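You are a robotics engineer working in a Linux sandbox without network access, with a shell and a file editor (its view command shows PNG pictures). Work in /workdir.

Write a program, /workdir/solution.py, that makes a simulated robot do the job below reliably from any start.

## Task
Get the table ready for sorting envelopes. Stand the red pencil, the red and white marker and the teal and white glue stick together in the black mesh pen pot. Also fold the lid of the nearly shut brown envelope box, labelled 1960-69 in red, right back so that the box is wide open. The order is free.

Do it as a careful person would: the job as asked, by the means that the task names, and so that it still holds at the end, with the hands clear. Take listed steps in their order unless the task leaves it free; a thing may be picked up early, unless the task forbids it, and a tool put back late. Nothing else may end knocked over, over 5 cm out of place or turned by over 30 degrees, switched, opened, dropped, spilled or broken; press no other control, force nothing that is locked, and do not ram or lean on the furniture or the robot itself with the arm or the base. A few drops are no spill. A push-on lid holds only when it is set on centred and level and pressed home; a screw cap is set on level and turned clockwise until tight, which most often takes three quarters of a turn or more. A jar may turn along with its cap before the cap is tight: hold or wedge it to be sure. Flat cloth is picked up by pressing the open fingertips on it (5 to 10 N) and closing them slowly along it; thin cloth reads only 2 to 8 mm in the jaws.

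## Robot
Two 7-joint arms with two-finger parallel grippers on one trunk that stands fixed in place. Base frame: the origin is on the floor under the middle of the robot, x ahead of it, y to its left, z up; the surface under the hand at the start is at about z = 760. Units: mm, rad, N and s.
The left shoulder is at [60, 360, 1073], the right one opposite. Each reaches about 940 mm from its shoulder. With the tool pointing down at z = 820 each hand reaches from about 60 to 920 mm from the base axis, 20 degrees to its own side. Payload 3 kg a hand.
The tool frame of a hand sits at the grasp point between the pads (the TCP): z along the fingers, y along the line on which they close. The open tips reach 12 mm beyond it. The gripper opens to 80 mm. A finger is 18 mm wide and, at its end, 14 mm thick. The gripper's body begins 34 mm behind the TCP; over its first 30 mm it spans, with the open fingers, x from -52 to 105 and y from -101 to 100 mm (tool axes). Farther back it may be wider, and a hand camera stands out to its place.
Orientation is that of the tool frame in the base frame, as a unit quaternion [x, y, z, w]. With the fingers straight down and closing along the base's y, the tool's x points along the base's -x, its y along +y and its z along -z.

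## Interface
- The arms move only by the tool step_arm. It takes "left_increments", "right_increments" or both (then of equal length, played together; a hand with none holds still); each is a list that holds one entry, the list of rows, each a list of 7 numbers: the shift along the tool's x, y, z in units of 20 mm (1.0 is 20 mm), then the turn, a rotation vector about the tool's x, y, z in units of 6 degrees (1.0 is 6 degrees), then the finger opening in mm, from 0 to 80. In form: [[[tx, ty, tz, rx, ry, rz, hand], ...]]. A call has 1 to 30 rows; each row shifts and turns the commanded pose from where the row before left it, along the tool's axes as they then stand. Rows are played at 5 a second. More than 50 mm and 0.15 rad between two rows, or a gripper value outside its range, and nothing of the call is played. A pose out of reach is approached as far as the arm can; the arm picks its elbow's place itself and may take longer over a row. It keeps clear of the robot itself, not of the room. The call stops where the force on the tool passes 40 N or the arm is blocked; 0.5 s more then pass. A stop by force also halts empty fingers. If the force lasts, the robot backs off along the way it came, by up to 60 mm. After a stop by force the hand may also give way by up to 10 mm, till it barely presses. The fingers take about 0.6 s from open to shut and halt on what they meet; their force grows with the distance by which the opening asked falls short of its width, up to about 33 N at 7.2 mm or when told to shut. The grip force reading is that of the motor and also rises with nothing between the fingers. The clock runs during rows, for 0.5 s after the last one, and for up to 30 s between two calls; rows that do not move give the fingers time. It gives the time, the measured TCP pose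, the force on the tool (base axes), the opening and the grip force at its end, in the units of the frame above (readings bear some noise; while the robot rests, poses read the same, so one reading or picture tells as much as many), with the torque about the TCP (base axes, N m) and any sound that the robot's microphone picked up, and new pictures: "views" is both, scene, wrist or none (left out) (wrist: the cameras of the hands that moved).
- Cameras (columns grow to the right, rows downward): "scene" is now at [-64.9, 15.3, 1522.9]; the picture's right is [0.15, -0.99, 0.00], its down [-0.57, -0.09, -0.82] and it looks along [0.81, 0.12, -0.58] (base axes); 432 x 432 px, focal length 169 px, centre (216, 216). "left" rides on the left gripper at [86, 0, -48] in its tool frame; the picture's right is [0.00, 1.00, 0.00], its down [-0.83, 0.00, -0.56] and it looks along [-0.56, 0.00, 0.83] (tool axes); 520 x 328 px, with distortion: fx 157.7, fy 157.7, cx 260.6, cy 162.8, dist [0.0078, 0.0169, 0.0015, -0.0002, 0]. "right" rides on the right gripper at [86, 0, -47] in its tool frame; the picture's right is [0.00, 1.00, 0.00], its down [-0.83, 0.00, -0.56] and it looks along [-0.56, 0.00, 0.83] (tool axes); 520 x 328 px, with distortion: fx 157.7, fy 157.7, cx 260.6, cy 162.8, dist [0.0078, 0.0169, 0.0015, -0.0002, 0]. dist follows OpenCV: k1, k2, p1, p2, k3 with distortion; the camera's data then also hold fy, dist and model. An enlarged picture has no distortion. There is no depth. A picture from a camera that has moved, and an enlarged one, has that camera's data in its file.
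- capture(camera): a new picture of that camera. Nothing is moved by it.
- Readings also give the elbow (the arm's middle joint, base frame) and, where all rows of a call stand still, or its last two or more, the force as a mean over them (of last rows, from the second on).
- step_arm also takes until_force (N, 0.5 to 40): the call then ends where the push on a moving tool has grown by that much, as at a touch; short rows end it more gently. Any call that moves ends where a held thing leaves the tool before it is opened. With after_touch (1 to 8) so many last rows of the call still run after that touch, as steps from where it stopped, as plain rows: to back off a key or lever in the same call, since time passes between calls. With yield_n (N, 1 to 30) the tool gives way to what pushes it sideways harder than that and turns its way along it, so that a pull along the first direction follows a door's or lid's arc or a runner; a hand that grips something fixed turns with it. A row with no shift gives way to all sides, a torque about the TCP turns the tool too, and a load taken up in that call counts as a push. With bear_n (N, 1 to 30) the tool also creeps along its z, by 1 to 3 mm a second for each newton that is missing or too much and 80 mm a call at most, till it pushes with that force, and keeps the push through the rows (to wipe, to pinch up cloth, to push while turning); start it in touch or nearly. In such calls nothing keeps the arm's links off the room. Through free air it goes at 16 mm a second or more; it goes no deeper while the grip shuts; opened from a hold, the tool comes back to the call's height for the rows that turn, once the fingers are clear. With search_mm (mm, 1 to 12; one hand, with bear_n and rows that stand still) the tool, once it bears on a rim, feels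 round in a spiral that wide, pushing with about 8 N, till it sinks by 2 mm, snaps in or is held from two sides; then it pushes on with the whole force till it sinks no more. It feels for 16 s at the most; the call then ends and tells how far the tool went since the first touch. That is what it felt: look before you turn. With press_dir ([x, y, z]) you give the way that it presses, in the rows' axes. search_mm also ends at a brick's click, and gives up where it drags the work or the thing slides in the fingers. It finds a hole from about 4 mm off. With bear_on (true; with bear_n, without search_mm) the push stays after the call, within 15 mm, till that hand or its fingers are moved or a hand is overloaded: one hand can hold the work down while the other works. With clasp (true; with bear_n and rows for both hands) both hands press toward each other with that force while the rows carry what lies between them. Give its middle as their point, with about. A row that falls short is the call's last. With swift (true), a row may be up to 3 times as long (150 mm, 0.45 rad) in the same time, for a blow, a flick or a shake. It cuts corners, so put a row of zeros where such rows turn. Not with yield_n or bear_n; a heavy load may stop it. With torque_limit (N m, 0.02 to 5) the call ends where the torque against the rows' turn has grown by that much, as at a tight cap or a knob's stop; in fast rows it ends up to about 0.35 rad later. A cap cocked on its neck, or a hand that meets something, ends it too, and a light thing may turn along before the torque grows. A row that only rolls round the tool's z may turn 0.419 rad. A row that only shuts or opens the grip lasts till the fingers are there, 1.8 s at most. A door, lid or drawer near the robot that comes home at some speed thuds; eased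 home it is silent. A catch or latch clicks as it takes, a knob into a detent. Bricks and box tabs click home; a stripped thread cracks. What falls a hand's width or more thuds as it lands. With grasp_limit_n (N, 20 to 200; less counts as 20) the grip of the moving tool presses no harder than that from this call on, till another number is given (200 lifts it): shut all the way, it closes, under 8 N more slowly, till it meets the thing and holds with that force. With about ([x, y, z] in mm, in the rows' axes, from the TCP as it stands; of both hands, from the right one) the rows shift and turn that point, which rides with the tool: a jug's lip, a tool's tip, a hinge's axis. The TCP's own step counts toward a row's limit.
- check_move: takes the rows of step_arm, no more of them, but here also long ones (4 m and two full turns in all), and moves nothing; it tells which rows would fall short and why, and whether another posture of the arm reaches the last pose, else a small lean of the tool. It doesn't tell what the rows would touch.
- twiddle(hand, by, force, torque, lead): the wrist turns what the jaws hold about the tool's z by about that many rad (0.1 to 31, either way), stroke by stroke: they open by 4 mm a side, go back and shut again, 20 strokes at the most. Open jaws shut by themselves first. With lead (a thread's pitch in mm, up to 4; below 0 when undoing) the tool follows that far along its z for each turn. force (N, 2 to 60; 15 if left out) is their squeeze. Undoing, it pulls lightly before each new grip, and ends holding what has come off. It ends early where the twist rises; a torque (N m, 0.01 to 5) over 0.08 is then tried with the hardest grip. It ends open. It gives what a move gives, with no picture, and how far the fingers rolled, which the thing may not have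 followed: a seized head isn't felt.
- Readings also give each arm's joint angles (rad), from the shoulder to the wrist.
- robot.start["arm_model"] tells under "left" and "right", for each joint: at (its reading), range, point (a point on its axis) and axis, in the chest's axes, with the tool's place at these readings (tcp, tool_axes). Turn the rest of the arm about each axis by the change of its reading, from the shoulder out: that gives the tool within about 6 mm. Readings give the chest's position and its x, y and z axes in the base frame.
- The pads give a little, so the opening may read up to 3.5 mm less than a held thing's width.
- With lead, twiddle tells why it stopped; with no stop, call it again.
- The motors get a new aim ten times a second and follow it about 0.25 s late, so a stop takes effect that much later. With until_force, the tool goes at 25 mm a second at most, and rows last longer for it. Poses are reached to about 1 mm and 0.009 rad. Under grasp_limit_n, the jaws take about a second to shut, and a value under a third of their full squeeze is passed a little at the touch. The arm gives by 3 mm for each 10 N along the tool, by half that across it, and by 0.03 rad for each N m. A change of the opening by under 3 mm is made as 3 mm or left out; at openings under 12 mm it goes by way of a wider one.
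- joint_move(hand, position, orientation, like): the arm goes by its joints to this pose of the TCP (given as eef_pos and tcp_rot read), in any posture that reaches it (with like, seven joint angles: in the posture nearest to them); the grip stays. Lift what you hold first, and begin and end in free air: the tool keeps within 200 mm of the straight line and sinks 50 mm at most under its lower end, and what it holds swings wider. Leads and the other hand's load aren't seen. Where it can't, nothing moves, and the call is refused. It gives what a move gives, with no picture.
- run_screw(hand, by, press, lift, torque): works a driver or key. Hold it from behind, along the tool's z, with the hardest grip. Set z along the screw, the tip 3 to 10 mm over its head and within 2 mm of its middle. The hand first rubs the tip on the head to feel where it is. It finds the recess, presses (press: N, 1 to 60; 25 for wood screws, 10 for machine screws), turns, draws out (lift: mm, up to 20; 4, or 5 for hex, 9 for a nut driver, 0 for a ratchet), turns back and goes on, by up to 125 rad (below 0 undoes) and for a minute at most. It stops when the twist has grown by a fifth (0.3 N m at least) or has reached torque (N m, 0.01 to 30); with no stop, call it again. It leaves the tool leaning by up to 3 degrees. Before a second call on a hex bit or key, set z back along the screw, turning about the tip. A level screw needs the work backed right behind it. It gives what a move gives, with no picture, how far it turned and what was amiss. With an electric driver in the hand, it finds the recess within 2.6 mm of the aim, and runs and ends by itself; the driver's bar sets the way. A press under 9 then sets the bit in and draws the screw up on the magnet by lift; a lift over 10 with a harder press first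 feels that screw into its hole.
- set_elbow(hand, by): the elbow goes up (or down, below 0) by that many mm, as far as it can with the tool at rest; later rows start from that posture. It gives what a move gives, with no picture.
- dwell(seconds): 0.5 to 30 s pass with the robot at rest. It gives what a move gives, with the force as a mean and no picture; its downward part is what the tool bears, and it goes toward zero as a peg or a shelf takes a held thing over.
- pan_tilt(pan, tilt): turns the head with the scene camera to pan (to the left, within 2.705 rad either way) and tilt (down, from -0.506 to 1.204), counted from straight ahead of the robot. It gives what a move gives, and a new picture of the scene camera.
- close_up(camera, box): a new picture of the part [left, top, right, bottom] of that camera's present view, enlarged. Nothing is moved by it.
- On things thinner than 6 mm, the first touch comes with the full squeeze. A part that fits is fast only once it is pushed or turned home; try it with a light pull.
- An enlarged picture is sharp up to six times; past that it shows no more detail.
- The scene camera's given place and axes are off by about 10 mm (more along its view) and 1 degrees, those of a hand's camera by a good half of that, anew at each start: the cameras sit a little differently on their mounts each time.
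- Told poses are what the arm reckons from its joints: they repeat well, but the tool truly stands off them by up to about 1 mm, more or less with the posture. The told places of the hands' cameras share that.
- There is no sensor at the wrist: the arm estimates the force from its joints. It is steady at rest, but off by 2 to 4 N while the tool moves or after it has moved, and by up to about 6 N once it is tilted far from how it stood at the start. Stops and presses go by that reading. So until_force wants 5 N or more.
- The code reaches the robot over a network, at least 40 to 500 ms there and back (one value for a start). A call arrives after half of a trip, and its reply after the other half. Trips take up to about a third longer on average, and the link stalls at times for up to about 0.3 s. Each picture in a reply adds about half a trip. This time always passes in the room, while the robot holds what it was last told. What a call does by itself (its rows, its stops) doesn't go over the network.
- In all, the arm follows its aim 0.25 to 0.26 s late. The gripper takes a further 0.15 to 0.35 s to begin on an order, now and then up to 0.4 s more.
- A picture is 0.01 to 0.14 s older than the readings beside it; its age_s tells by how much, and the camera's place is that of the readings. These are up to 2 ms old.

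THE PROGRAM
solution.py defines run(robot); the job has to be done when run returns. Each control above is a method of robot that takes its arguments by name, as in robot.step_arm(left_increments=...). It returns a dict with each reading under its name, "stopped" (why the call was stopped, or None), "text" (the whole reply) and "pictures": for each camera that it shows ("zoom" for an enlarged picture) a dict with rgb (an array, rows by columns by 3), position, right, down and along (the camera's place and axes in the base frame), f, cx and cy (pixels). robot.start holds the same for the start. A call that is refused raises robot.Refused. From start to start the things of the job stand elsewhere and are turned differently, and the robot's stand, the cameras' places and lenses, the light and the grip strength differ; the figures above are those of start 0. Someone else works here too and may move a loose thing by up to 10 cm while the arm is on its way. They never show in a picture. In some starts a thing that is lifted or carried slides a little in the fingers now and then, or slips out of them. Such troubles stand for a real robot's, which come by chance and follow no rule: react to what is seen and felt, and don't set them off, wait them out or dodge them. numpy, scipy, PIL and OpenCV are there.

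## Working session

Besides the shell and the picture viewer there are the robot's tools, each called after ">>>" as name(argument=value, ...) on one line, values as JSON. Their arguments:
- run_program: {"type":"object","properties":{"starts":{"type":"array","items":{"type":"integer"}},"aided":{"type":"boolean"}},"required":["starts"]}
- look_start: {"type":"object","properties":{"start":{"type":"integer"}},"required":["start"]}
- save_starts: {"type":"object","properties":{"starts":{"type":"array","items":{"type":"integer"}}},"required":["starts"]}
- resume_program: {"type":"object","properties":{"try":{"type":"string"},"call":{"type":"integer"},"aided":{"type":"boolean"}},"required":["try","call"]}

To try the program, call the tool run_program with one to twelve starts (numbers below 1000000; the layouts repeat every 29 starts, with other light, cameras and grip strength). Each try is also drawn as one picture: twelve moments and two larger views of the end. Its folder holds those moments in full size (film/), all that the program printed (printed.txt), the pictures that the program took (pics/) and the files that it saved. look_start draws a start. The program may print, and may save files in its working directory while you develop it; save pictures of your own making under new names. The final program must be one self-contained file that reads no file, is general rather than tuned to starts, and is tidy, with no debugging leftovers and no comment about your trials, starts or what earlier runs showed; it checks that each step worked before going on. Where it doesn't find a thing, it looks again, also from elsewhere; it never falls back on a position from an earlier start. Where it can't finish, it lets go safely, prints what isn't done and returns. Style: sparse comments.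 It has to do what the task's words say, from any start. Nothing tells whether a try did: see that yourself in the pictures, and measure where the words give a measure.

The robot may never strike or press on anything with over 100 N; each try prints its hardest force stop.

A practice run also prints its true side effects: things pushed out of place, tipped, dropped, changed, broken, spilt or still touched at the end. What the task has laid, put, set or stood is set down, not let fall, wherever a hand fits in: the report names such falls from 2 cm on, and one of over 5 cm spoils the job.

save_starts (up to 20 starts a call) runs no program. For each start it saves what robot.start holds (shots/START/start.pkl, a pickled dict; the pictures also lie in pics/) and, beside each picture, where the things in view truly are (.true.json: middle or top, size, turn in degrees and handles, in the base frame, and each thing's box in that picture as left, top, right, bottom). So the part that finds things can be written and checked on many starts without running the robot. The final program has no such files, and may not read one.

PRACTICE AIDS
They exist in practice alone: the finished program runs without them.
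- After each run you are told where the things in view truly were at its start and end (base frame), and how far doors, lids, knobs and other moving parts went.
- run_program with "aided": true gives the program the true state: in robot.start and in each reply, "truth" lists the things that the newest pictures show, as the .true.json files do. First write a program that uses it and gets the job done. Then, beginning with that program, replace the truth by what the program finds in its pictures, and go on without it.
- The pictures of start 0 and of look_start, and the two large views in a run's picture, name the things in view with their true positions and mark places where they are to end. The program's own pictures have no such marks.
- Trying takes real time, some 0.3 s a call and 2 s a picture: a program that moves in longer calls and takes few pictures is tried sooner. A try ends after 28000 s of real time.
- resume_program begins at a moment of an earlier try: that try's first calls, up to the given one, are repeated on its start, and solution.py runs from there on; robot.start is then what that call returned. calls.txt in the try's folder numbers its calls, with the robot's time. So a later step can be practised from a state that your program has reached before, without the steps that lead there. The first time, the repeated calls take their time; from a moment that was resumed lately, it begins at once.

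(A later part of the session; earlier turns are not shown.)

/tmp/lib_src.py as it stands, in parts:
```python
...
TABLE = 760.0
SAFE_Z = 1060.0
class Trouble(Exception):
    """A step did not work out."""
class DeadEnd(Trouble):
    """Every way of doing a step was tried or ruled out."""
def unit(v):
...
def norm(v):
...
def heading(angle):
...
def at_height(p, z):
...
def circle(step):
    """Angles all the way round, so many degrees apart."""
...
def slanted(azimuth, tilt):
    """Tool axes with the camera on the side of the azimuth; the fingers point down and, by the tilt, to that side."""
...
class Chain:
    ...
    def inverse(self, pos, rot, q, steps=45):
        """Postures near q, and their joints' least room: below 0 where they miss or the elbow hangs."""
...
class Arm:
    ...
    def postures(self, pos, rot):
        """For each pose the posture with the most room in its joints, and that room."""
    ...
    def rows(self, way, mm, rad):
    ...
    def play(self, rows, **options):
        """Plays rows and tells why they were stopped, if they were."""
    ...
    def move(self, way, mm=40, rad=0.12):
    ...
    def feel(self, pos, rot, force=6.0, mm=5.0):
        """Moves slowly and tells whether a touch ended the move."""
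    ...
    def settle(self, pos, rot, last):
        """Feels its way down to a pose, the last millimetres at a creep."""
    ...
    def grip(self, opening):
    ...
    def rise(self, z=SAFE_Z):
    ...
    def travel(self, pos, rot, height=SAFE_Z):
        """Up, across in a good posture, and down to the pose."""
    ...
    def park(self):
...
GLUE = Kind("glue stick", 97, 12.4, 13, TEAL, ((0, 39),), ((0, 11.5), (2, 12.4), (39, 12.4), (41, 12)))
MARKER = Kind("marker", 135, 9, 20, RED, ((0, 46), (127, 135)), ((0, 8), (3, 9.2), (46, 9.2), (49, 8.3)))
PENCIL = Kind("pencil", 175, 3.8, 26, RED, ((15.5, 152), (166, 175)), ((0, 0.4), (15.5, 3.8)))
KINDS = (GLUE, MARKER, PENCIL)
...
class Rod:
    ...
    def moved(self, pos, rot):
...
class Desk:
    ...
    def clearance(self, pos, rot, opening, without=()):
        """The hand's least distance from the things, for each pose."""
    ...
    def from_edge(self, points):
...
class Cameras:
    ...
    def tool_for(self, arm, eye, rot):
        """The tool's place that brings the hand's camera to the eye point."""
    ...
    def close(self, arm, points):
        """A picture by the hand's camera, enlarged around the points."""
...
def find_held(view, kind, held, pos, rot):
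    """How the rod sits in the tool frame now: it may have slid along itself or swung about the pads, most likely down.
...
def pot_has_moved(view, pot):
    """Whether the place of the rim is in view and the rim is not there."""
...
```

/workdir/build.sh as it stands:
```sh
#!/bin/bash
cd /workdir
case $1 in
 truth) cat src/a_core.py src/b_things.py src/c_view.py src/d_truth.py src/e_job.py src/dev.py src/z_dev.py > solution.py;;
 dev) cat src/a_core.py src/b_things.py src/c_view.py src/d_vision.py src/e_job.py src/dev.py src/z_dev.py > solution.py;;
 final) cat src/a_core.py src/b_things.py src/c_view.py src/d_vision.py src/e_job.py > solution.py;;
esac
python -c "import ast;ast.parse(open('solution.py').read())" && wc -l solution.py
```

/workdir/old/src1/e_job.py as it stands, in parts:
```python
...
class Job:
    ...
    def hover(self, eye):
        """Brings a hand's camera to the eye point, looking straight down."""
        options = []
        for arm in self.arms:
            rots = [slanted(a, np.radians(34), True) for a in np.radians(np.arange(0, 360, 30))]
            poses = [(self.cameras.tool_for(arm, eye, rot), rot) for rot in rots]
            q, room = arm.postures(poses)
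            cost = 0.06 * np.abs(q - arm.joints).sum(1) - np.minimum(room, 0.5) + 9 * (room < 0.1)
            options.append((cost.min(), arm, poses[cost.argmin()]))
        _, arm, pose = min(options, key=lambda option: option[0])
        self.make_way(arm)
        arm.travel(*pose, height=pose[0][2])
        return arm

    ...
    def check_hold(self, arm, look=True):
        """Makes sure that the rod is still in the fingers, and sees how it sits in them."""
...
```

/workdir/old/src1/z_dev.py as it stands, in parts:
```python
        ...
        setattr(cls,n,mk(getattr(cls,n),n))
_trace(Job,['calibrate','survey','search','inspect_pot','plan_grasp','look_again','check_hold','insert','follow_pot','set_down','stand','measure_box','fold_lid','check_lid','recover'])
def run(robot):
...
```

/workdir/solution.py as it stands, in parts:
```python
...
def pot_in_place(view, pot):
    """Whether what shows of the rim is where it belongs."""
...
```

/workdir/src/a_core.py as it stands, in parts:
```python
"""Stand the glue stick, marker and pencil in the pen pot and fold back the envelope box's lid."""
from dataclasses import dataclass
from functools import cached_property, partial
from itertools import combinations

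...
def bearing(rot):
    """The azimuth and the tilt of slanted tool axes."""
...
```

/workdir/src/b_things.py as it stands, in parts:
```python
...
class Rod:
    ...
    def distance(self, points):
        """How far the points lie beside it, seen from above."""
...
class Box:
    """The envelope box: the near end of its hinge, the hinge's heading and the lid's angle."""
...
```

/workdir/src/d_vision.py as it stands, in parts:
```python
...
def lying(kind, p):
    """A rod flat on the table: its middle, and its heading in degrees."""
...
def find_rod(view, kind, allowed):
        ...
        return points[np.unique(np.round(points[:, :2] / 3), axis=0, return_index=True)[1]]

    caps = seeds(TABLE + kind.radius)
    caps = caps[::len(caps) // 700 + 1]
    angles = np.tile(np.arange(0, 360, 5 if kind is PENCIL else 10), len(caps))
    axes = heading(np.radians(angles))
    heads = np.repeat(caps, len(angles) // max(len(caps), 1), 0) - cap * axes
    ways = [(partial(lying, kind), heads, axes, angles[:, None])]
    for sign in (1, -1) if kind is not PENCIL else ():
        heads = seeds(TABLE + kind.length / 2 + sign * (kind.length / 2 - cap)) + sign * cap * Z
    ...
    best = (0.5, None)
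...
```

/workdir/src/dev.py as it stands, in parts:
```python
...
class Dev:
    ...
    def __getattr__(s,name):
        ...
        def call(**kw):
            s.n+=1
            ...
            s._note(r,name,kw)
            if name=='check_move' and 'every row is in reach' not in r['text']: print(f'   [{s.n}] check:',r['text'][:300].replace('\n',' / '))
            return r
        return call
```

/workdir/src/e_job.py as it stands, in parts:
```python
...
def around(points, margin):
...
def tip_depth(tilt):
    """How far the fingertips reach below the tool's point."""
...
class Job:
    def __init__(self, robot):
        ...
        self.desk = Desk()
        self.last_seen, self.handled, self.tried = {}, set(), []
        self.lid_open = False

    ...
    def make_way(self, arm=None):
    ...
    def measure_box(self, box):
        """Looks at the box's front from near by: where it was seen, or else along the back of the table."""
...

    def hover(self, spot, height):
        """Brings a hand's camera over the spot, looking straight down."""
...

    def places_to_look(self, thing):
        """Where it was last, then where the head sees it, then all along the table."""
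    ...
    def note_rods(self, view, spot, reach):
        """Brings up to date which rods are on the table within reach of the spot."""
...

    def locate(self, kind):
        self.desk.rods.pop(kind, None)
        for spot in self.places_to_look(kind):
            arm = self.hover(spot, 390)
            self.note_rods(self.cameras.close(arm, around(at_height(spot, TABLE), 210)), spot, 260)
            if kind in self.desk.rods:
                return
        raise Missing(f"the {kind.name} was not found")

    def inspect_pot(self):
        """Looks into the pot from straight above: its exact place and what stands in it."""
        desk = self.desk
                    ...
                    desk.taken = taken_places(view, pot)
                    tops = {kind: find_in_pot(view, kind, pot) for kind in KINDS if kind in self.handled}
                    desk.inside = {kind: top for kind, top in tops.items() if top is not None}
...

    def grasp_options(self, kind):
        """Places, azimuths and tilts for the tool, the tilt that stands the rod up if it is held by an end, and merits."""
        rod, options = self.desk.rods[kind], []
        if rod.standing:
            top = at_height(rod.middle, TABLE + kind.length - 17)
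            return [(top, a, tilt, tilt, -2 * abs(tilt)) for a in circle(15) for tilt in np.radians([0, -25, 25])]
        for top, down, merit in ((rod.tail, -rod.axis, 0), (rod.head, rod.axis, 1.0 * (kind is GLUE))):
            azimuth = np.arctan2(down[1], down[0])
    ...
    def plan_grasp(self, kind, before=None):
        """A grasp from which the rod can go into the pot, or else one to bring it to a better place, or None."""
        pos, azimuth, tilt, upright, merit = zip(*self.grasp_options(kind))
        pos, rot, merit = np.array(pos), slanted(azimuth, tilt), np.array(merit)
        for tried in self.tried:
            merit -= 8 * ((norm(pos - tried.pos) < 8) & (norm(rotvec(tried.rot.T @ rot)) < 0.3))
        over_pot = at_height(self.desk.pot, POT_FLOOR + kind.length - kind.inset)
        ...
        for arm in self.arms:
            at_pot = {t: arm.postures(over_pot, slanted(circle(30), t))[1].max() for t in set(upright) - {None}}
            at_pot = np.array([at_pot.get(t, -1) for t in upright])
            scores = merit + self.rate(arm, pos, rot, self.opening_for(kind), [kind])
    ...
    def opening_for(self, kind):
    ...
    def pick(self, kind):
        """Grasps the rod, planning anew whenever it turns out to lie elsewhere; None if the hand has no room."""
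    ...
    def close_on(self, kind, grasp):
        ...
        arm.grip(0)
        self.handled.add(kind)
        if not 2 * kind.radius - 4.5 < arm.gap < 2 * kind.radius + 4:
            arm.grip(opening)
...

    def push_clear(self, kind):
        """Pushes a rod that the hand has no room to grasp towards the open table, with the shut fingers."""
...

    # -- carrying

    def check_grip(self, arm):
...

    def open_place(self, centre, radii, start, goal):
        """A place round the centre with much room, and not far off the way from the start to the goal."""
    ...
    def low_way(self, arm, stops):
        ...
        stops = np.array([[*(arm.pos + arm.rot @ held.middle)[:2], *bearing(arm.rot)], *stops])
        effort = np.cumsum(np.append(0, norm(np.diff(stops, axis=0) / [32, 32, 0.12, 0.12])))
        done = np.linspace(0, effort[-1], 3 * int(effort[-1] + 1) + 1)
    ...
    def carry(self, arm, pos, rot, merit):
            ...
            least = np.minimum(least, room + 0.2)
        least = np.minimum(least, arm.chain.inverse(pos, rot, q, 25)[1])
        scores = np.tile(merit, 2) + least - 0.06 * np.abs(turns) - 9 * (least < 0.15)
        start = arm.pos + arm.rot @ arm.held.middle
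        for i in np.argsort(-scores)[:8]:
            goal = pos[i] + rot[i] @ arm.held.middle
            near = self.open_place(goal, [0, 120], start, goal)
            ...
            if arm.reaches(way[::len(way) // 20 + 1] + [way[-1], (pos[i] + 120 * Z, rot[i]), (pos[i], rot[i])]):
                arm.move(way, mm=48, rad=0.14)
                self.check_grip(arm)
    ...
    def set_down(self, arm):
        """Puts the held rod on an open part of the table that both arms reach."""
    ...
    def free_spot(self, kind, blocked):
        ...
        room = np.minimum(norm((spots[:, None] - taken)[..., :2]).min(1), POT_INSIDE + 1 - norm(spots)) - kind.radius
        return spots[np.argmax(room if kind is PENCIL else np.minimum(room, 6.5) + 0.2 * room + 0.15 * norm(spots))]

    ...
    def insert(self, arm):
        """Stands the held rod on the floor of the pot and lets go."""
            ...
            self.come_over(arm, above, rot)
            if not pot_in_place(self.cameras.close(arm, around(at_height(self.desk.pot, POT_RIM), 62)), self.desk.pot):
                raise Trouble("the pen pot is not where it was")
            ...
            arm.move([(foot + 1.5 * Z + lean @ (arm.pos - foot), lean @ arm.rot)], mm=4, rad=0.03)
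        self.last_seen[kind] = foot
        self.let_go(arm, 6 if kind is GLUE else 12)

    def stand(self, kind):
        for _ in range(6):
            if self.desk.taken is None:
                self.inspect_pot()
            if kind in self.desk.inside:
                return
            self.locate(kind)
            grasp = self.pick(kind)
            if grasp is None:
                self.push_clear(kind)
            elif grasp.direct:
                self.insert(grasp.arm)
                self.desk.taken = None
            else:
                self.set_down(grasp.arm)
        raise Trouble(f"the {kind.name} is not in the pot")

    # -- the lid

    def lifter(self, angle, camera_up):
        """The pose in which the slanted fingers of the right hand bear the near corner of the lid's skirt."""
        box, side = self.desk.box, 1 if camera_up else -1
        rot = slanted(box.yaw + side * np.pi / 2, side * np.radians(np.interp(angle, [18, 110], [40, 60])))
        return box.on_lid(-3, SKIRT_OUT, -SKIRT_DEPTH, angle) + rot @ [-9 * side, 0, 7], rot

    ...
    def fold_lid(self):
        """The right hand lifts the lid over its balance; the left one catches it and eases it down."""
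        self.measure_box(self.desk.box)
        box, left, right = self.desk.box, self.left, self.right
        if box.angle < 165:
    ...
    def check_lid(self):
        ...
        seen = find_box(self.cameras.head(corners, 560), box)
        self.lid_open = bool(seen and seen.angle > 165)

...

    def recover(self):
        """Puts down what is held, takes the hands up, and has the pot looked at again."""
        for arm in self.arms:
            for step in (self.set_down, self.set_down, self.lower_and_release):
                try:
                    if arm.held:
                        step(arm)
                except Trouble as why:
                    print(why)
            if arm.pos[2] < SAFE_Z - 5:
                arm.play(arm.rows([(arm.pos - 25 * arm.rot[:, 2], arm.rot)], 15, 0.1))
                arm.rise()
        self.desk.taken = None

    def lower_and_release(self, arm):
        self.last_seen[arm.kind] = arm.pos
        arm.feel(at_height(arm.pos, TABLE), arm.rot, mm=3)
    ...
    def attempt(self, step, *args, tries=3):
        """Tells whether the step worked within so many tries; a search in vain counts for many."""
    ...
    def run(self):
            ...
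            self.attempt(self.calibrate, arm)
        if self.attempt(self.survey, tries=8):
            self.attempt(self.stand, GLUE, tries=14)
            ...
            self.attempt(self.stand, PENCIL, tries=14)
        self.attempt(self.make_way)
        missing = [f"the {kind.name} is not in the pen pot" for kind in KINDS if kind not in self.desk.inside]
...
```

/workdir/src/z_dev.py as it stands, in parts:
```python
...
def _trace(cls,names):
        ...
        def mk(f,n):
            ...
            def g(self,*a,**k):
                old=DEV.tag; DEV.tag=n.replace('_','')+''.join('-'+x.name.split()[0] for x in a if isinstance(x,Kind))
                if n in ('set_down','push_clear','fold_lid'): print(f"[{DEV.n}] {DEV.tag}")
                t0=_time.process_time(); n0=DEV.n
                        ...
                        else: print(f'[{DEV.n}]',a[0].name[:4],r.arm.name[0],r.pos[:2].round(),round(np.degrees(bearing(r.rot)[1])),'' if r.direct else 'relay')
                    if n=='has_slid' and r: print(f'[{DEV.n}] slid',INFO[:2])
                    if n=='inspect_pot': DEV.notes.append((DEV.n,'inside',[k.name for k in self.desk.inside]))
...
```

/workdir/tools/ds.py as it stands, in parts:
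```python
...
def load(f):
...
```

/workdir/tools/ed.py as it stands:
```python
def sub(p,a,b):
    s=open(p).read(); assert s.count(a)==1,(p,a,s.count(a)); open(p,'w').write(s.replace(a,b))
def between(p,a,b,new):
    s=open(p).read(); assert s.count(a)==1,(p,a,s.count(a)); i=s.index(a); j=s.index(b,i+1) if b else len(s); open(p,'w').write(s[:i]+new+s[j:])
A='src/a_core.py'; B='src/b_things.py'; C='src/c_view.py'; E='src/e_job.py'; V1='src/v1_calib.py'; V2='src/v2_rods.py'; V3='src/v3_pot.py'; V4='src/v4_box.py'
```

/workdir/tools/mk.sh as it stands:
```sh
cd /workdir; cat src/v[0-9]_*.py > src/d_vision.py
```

```bash
cd /workdir && cp -r src old/src3 && cat > /tmp/e1.py <<'EOF'
import sys; sys.path.insert(0,'tools')
from ed import *
s=open(E).read()
s=s.replace('Missing','DeadEnd').replace('has_slid','check_hold')
open(E,'w').write(s)
sub(E,'self.last_seen, self.handled, self.tried = {}, set(), []\n        self.lid_open = False','self.last_seen, self.potted, self.tried = {}, set(), []\n        self.lid_open = False')
between(E,'    def hover(self, spot, height):','    def places_to_look','''    def hover(self, spot, height, aside=0):
        """Brings a hand's camera over the spot or so far beside it, looking straight down."""
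        rots, options = slanted(circle(30), np.radians(34)), []
        eyes = at_height(spot, TABLE + height) - aside * heading(circle(30))
        for arm in self.arms:
            pos = self.cameras.tool_for(arm, eyes, rots)
            q, room = arm.postures(pos, rots)
            cost = 0.06 * np.abs(q - arm.joints).sum(1) - np.minimum(room, 0.5) + 9 * (room < 0.1)
            cost += np.maximum(-100 - arm.side * pos[:, 1], 0) / 150
            options.append((cost.min(), arm, pos[cost.argmin()], rots[cost.argmin()]))
        _, arm, pos, rot = min(options, key=lambda option: option[0])
        self.make_way(arm)
        arm.travel(pos, rot, height=pos[2])
        return arm

''')
between(E,'    def locate(self, kind):','    def inspect_pot','''    def locate(self, kind):
        """Tells whether the rod was found on the table."""
        self.desk.rods.pop(kind, None)
        for spot in self.places_to_look(kind):
            arm = self.hover(spot, 390, aside=110)
            self.note_rods(self.cameras.close(arm, around(at_height(spot, TABLE), 210)), spot, 260)
            if kind in self.desk.rods:
                return True
        return False

''')
sub(E,'for kind in KINDS if kind in self.handled}','for kind in self.potted}')
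between(E,'    def grasp_options(self, kind):','        if rod.standing:','''    def grasp_options(self, kind, rod):
        """Places, azimuths and tilts for the tool, the tilt that stands the rod up if it is held by an end, and merits."""
''')
sub(E,'''        for top, down, merit in ((rod.tail''','''        options = []
        for top, down, merit in ((rod.tail''')
sub(E,'zip(*self.grasp_options(kind))','zip(*self.grasp_options(kind, self.desk.rods[kind]))')
sub(E,'merit -= 8 * ((norm','merit -= 4 * ((norm')
sub(E,'''            at_pot = {t: arm.postures(over_pot, slanted(circle(30), t))[1].max() for t in set(upright) - {None}}
''','''            at_pot = {t: np.min([arm.postures(over_pot + up * Z, slanted(circle(30), t))[1] for up in (0, 120)], 0).max()
                      for t in set(upright) - {None}}
''')
sub(E,'        self.handled.add(kind)\n','')
between(E,'    def push_clear(self, kind):','    # -- carrying','''    def pushes(self, kind):
        """Spots on the rod, ways and lengths to push it by; first those that leave the most room for a grasp."""
        desk, rod, pushes = self.desk, self.desk.rods[kind], []
        along = np.linspace(-0.5, 0.5, 11) * kind.length
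        for side, spot, length in product((1, -1), along[1:-1:2], (30, 55, 80)):
            way, pivot = side * np.cross(Z, rod.axis), spot - np.copysign(np.hypot(spot, kind.length / 2), spot)
            axis = unit(rod.axis + length * way / (spot - pivot))
            line = rod.middle + pivot * rod.axis + np.outer(along - pivot, axis)
            pos, azimuth, tilt, _, _ = zip(*self.grasp_options(kind, Rod(line[0], line[-1])))
            clear = desk.clearance(np.array(pos), slanted(azimuth, tilt), self.opening_for(kind), [kind])
            room = desk.room(line, [kind]) - kind.radius
            if room.min() > 5 and desk.from_edge(line).min() > min(desk.from_edge(rod.middle) - 10, 50):
                merit = np.minimum(clear, 30).max() + np.minimum(clear, 30).mean() + 0.1 * np.minimum(room, 120).mean()
                pushes.append((merit, rod.middle + spot * rod.axis, way, length))
        return [push[1:] for push in sorted(pushes, key=lambda push: -push[0])]

    def push_clear(self, kind):
        """Pushes a rod that the hand has no room to grasp towards the open table, with one of the open fingers."""
        desk = self.desk
        azimuth, tilt, side, back = np.array(list(product(circle(10), np.radians([0, -20, 25, 42]), (1, -1), (0, 4, 10)))).T
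        rot = slanted(azimuth, tilt)
        finger = rot[:, :, 1] * 47 * side[:, None] + rot[:, :, 2] * 12
        for spot, way, length in [] if desk.rods[kind].standing else self.pushes(kind):
            start = at_height(spot - np.outer(kind.radius + 14 + back, way) - finger, TABLE + tip_depth(tilt) + 1.5)
            end = start + np.outer(length + 5 + back, way)
            clear = np.min([desk.clearance(pos, rot, 80, [kind]) for pos in np.linspace(start, end, 5)], 0)
            able = np.flatnonzero(np.minimum(clear, desk.clearance(start, rot, 80)) > 4)
            merit = np.minimum(clear, 20) / 20 + back / 25 - 2.5 * np.abs(tilt)
            for i in able[np.argsort(-merit[able])][:40]:
                rooms = [arm.postures(np.array([start[i], end[i]]), rot[[i, i]])[1].min() for arm in self.arms]
                if max(rooms) > 0.25:
                    return self.push(self.arms[np.argmax(rooms)], start[i], end[i], rot[i])
        raise DeadEnd(f"the hand has no room at the {kind.name}")

    def push(self, arm, start, end, rot):
        self.make_way(arm)
        arm.grip(80)
        arm.travel(start + 45 * Z, rot)
        if not arm.settle(start, rot, 3):
            arm.feel(end, rot, 8)
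            arm.move([(arm.pos + 6 * unit(start - end), rot)])
        arm.rise()

''')
between(E,'    def check_hold(self, arm):','    def open_place','''    def check_hold(self, arm):
        """Looks how the rod sits in the fingers now."""
        self.check_grip(arm)
        rod = arm.held.moved(arm.pos, arm.rot)
        view = self.cameras.close(arm, np.vstack([around([rod.head, rod.tail], 35), arm.pos]))
        arm.held = find_held(view, arm.kind, arm.held, arm.pos, arm.rot)

''')
sub(E,'''        least = np.minimum(least, arm.chain.inverse(pos, rot, q, 25)[1])
''','''        for up in (120, 0):
            q, room = arm.chain.inverse(pos + up * Z, rot, q, 25)
            least = np.minimum(least, room)
''')
sub(E,'''        for i in np.argsort(-scores)[:8]:
            goal''','''        for _ in range(12):
            i = scores.argmax()
            scores -= 0.4 * (np.abs(turns - turns[i]) < 0.6) + 200 * (np.arange(len(scores)) == i)
            goal''')
sub(E,'arm.move(way, mm=48, rad=0.14)','arm.move(way, mm=48, rad=0.14)')
sub(E,'[32, 32, 0.12, 0.12]','[25, 25, 0.12, 0.12]')
sub(E,'''        return spots[np.argmax(room if kind is PENCIL else np.minimum(room, 6.5) + 0.2 * room + 0.15 * norm(spots))]''',
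'''        return spots[np.argmax(np.minimum(room, 6.5) + 0.2 * room + (-0.12 if kind is PENCIL else 0.15) * norm(spots))]''')
sub(E,'if not pot_in_place(self','if pot_has_moved(self')
sub(E,'''        self.last_seen[kind] = foot
        self.let_go''','''        self.last_seen[kind] = foot
        self.potted.add(kind)
        self.let_go''')
between(E,'    def stand(self, kind):','    # -- the lid','''    def stand(self, kind):
        for _ in range(8):
            if self.desk.taken is None:
                self.inspect_pot()
            if kind in self.desk.inside:
                return
            if not self.locate(kind):
                if kind in self.potted:
                    raise DeadEnd(f"the {kind.name} was not found")
                self.potted.add(kind)  # it may have slipped into the pot
                self.desk.taken = None
                continue
            self.potted.discard(kind)
            grasp = self.pick(kind)
            if grasp is None:
                self.push_clear(kind)
            elif grasp.direct:
                self.insert(grasp.arm)
                self.desk.taken = None
            else:
                self.set_down(grasp.arm)
        raise Trouble(f"the {kind.name} is not in the pot")

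''')
sub(E,'''        self.measure_box(self.desk.box)
        box, left''','''        if self.lid_open:
            return
        self.measure_box(self.desk.box)
        box, left''')
sub(E,'''        self.lid_open = bool(seen and seen.angle > 165)''','''        box.angle = seen.angle if seen else box.angle
        self.lid_open = box.angle > 165''')
between(E,'    def recover(self):','    def lower_and_release','''    def recover(self):
        """Puts down what is held, takes the arms away, and has the pot looked at again."""
        for arm in self.arms:
            for step in (self.set_down, self.set_down, self.lower_and_release):
                with suppress(Trouble):
                    if arm.held:
                        step(arm)
            if arm.pos[2] < SAFE_Z - 5:
                arm.play(arm.rows([(arm.pos - 25 * arm.rot[:, 2], arm.rot)], 15, 0.1))
                arm.rise()
        for arm in self.arms:
            with suppress(Trouble):
                arm.park()
        self.desk.taken = None

''')
between(E,'        if self.attempt(self.survey, tries=8):','        self.attempt(self.make_way)','''        for _ in range(2 if self.attempt(self.survey, tries=8) else 0):
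            self.attempt(self.stand, GLUE, tries=10)
            self.attempt(self.fold_lid)
            self.attempt(self.stand, MARKER, tries=10)
            self.attempt(self.stand, PENCIL, tries=10)
''')
sub(A,'from dataclasses import dataclass','from contextlib import suppress\nfrom dataclasses import dataclass')
sub(A,'import combinations','import combinations, product')
sub(V2,'if kind is not PENCIL else ():','if kind is GLUE else ():')
s=open('src/z_dev.py').read()
s=s.replace("if n=='has_slid' and r: print(f'[{DEV.n}] slid',INFO[:2])","if n=='check_hold' and INFO[4]>=2.5: print(f'[{DEV.n}] slid',[int(v) for v in INFO[:2]])").replace("'has_slid'","'check_hold'")
s=s.replace("if n in ('set_down','push_clear','fold_lid')","if n in ('set_down','push_clear')")
open('src/z_dev.py','w').write(s)
s=open('src/dev.py').read()
s=s.replace("r['text'][:300].replace('\\n',' / ')","r['text'][:70].replace('\\n',' / ')")
open('src/dev.py','w').write(s)
EOF
python /tmp/e1.py && sh tools/mk.sh && ./build.sh dev && python tools/trk.py runs/015_start9 | head -30; python tools/trk.py runs/015_start25 | head -30
```

```text
1499 solution.py
p000_left_ 0.0 glue [523, 163, 808] y106.0 t0 ; pot [558, -220, 809] y104.0 t0 ; marker [590, -19, 769] y-43.0 t0 ; pencil [571, 214, 764] y89.0 t0 ; sixties [889, 85, 907] yNone tNone 18.2
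p063_left_z_hasslid 129.1 glue [525, -103, 830] y106.0 t1 
p065_left_z_insert 132.4 glue [546, -221, 924] y105.0 t7 
p074_left_z_inspectpot 151.2 glue [540, -222, 812] y106.0 t0 
p101_scene_checklid 223.1 sixties [890, 304, 894] yNone tNone 180.1
p118_right_z_hasslid 252.0 marker [596, -101, 834] y-61.0 t44 
p120_right_z_insert 256.1 marker [574, -221, 944] y-146.0 t90 
p130_right_z_inspectpot 277.4 marker [575, -220, 831] y118.0 t90 
p141_left_z_lookagain-pencil 298.6 pencil [647, 208, 764] y89.0 t94 
p156_left_z_locate-pencil 332.6 pencil [651, 342, 764] y90.0 t90 
p000_left_ 0.0 glue [579, 298, 808] y-178.0 t0 ; pot [477, -84, 809] y-138.0 t0 ; marker [617, -65, 769] y-94.0 t0 ; pencil [594, 33, 764] y6.0 t0 ; sixties [889, 35, 907] yNone tNone 18.2
p060_left_z_hasslid 107.3 glue [548, 13, 828] y-178.0 t0 
p062_left_z_insert 110.0 glue [488, -91, 925] y-177.0 t7 
p071_left_z_inspectpot 127.4 glue [495, -95, 812] y-179.0 t0 
p098_scene_checklid 190.7 sixties [889, 253, 894] yNone tNone 180.1
p115_left_z_locate-marker 225.6 glue [493, -137, 812] y163.0 t0 ; pot [478, -121, 809] y-156.0 t0 ; marker [542, -98, 770] y-97.0 t54 
p126_right_z_inspectpot 245.3 glue [492, -140, 812] y162.0 t0 
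p148_left_z_hasslid 283.2 marker [599, -65, 888] y91.0 t66 
p150_left_z_insert 287.1 marker [487, -106, 943] y-146.0 t90 
p162_right_z_inspectpot 310.7 marker [486, -107, 831] y-39.0 t90 
p180_left_z_hasslid 339.7 pencil [519, -20, 834] y30.0 t35 
p182_left_z_insert 343.7 pencil [460, -124, 966] y-70.0 t90 
p194_right_z_inspectpot 368.9 pencil [448, -120, 849] y-18.0 t82 
```

```bash
cd /workdir && cat > tools/tpush.py <<'EOF'
# offline: random rods near things; does plan_grasp or a sequence of pushes get there?
import sys,types,pickle,time,json,glob,numpy as np
src=''.join(open('src/'+f).read() for f in ['a_core.py','b_things.py','c_view.py','d_vision.py','e_job.py'])
L=types.ModuleType('lib'); sys.modules['lib']=L; open('/tmp/lib2.py','w').write(src); exec(compile(src,'/tmp/lib2.py','exec'),L.__dict__)
np.set_printoptions(precision=1,suppress=True,linewidth=200)
class R: pass
rng=np.random.default_rng(int(sys.argv[1])); N=int(sys.argv[2]); stats={}
for it in range(N):
    st=rng.integers(29); r=R(); r.start=pickle.load(open(f'shots/{st}/start.pkl','rb'))
    T={t['name']:t for f in glob.glob(f'shots/{st}/pics/*.true.json') for t in (lambda j: j if isinstance(j,list) else j.get('things',j))(json.load(open(f)))}
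    job=L.Job(r); d=job.desk
    lid=T['sixties envelope box lid']['centre']
    d.box=L.Box(lid[0]-195,lid[1]+105,0,180); d.pot=L.at_height(T['pen pot']['centre'],760)
    kind=(L.PENCIL,L.MARKER)[rng.integers(2)]; t=T['pencil' if kind is L.PENCIL else 'marker pen']
    while True:
        a=rng.uniform(0,2*np.pi); c=np.array(t['centre'][:2])+rng.uniform(50,100)*np.array([np.cos(a),np.sin(a)])
        rod=L.lying(kind,[*c,t['yaw']+180+rng.normal()*8]); room=d.room(np.linspace(rod.head,rod.tail,15)).min()-kind.radius
        if room>8: break
    d.rods[kind]=rod; out=[]; t0=time.time()
    def push(arm,start,end,rot):
        global got; got=(arm.name,start,end,np.degrees(L.bearing(rot)))
    job.push=push
    op=job.pushes
    for k in range(4):
        g=job.plan_grasp(kind)
        if g: out.append('direct' if g.direct else 'relay'); break
        cur=[]
        def gen(kind):
            for p in op(kind): cur[:]=p; yield p
        job.pushes=gen
        try: job.push_clear(kind)
        except L.DeadEnd: out.append('DEAD'); break
        spot,way,length=cur; rod=d.rods[kind]; s=(spot-rod.middle)@rod.axis; pivot=s-np.copysign(np.hypot(s,kind.length/2),s)
        axis=L.unit(rod.axis+length*way/(s-pivot)); m=rod.middle+pivot*rod.axis-pivot*axis
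        d.rods[kind]=L.Rod(m-axis*kind.length/2,m+axis*kind.length/2); out.append(f'push(s{s:.0f} l{length} t{got[3][1]:.0f})')
    key=' '.join(o.split('(')[0] for o in out); stats[key]=stats.get(key,0)+1
    if key!='direct': print(st,kind.name,c,t['yaw'],'room %.0f'%room,'box %.0f pot %.0f'%(d.room(np.linspace(rod.head,rod.tail,15),[kind,L.POT]).min(),rod.distance(d.pot)-40),out,'%.1fs'%(time.time()-t0))
print(stats)
EOF
python - <<'EOF'
import json,glob
f=glob.glob('/workdir/shots/9/pics/*.true.json'); j=json.load(open(f[0])); print(type(j), (list(j.keys()) if isinstance(j,dict) else j[0]))
import pickle
log=pickle.load(open('/workdir/runs/015_start9/log.pk','rb'))
print([t for t in log[0][4] if 'box' in t['name']])
EOF
nproc
```

```text
<class 'dict'> ['time_s', 'things']
[{'name': 'sixties envelope box lid', 'centre': [889.0, 85.0, 907.0], 'handles': [[898.0, 1.0, 895.0]], 'moves': 'turns', 'axis': [-1.0, 0.0, 0.0], 'pivot': [899.0, 193.0, 883.0], 'now': 18.2, 'shut_open': [0.0, 178.0]}]
2
```

```bash
cd /workdir && sed -i "s/lid=T\['sixties envelope box lid'\]\['centre'\]/lid=T['sixties envelope box lid']['pivot']/; s/L.Box(lid\[0\]-195,lid\[1\]+105,0,180)/L.Box(lid[0]-196,lid[1],0,180)/" tools/tpush.py && timeout 550 python tools/tpush.py 0 120
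```

```text
25 marker [623.4 -12.8] -94.0 room 61 box 70 pot 98 ['push(s54 l55 t-20)', 'direct'] 0.8s
8 pencil [ 530.8 -246.5] -137.0 room 35 box 38 pot 148 ['relay'] 0.2s
17 pencil [658.5 -16. ] 127.0 room 13 box 17 pot 224 ['push(s0 l80 t-20)', 'direct'] 0.9s
1 pencil [621.7 -11.1] -56.0 room 12 box 16 pot 266 ['push(s70 l30 t-20)', 'DEAD'] 7.1s
2 pencil [ 581.4 -222.3] -77.0 room 36 box 40 pot 88 ['relay'] 0.3s
19 marker [ 489.  -184.9] -178.0 room 61 box 70 pot 114 ['relay'] 0.3s
14 marker [606.8 -62.6] -90.0 room 38 box 47 pot 220 ['push(s0 l55 t42)', 'direct'] 1.3s
25 marker [662.6  13. ] -94.0 room 27 box 15 pot 176 ['push(s-54 l30 t-20)', 'push(s54 l30 t-20)', 'DEAD'] 10.1s
5 marker [ 519.4 -118.4] 48.0 room 79 box 88 pot 113 ['relay'] 0.3s
25 marker [660.  17.] -94.0 room 30 box 16 pot 175 ['push(s-54 l30 t-20)', 'push(s54 l30 t-20)', 'DEAD'] 8.5s
{'direct': 110, 'push direct': 3, 'relay': 4, 'push DEAD': 1, 'push push DEAD': 2}
```

```bash
cd /workdir && cat > /tmp/e2.py <<'EOF'
import sys; sys.path.insert(0,'tools')
from ed import *
between(E,'    def pushes(self, kind):','    def push_clear','''    def pushes(self, kind):
        """Spots on the rod, ways and lengths to push it by; first those that leave the most room for a grasp."""
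        desk, rod, pushes = self.desk, self.desk.rods[kind], []
        along = np.linspace(-0.5, 0.5, 11) * kind.length
        before = desk.room(np.linspace(rod.head, rod.tail, 11), [kind])
        for side, spot, length in product((1, -1), along[1:-1:2], (30, 55, 80)):
            way, pivot = side * np.cross(Z, rod.axis), spot - np.copysign(np.hypot(spot, kind.length / 2), spot)
            line = rod.middle + pivot * rod.axis + np.outer(along - pivot, unit(rod.axis + length * way / (spot - pivot)))
            room, ahead = desk.room(line, [kind]), (along - pivot) / (spot - pivot) > 0.2
            if (room > np.minimum(before, 30))[ahead].all():
                pos, azimuth, tilt, _, _ = zip(*self.grasp_options(kind, Rod(line[0], line[-1])))
                clear = desk.clearance(np.array(pos), slanted(azimuth, tilt), self.opening_for(kind), [kind]).clip(0, 30)
                merit = clear.max() + clear.mean() + 0.1 * np.minimum(room, 120).mean()
                pushes.append((merit, rod.middle + spot * rod.axis, way, length))
        return [push[1:] for push in sorted(pushes, key=lambda push: -push[0])]

''')
EOF
python /tmp/e2.py; ./build.sh dev; timeout 550 python tools/tpush.py 0 120 | grep -v "\['relay"
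```

```text
1499 solution.py
25 marker [623.4 -12.8] -94.0 room 61 box 70 pot 98 ['push(s54 l55 t-20)', 'direct'] 0.9s
17 pencil [658.5 -16. ] 127.0 room 13 box 17 pot 224 ['push(s0 l80 t-20)', 'direct'] 0.9s
1 pencil [621.7 -11.1] -56.0 room 12 box 16 pot 266 ['push(s35 l80 t-20)', 'direct'] 1.4s
14 marker [606.8 -62.6] -90.0 room 38 box 47 pot 220 ['push(s0 l55 t42)', 'direct'] 1.1s
25 marker [662.6  13. ] -94.0 room 27 box 36 pot 145 ['DEAD'] 4.5s
25 marker [660.  17.] -94.0 room 30 box 39 pot 143 ['DEAD'] 4.6s
{'direct': 110, 'push direct': 4, 'relay': 4, 'DEAD': 2}
```

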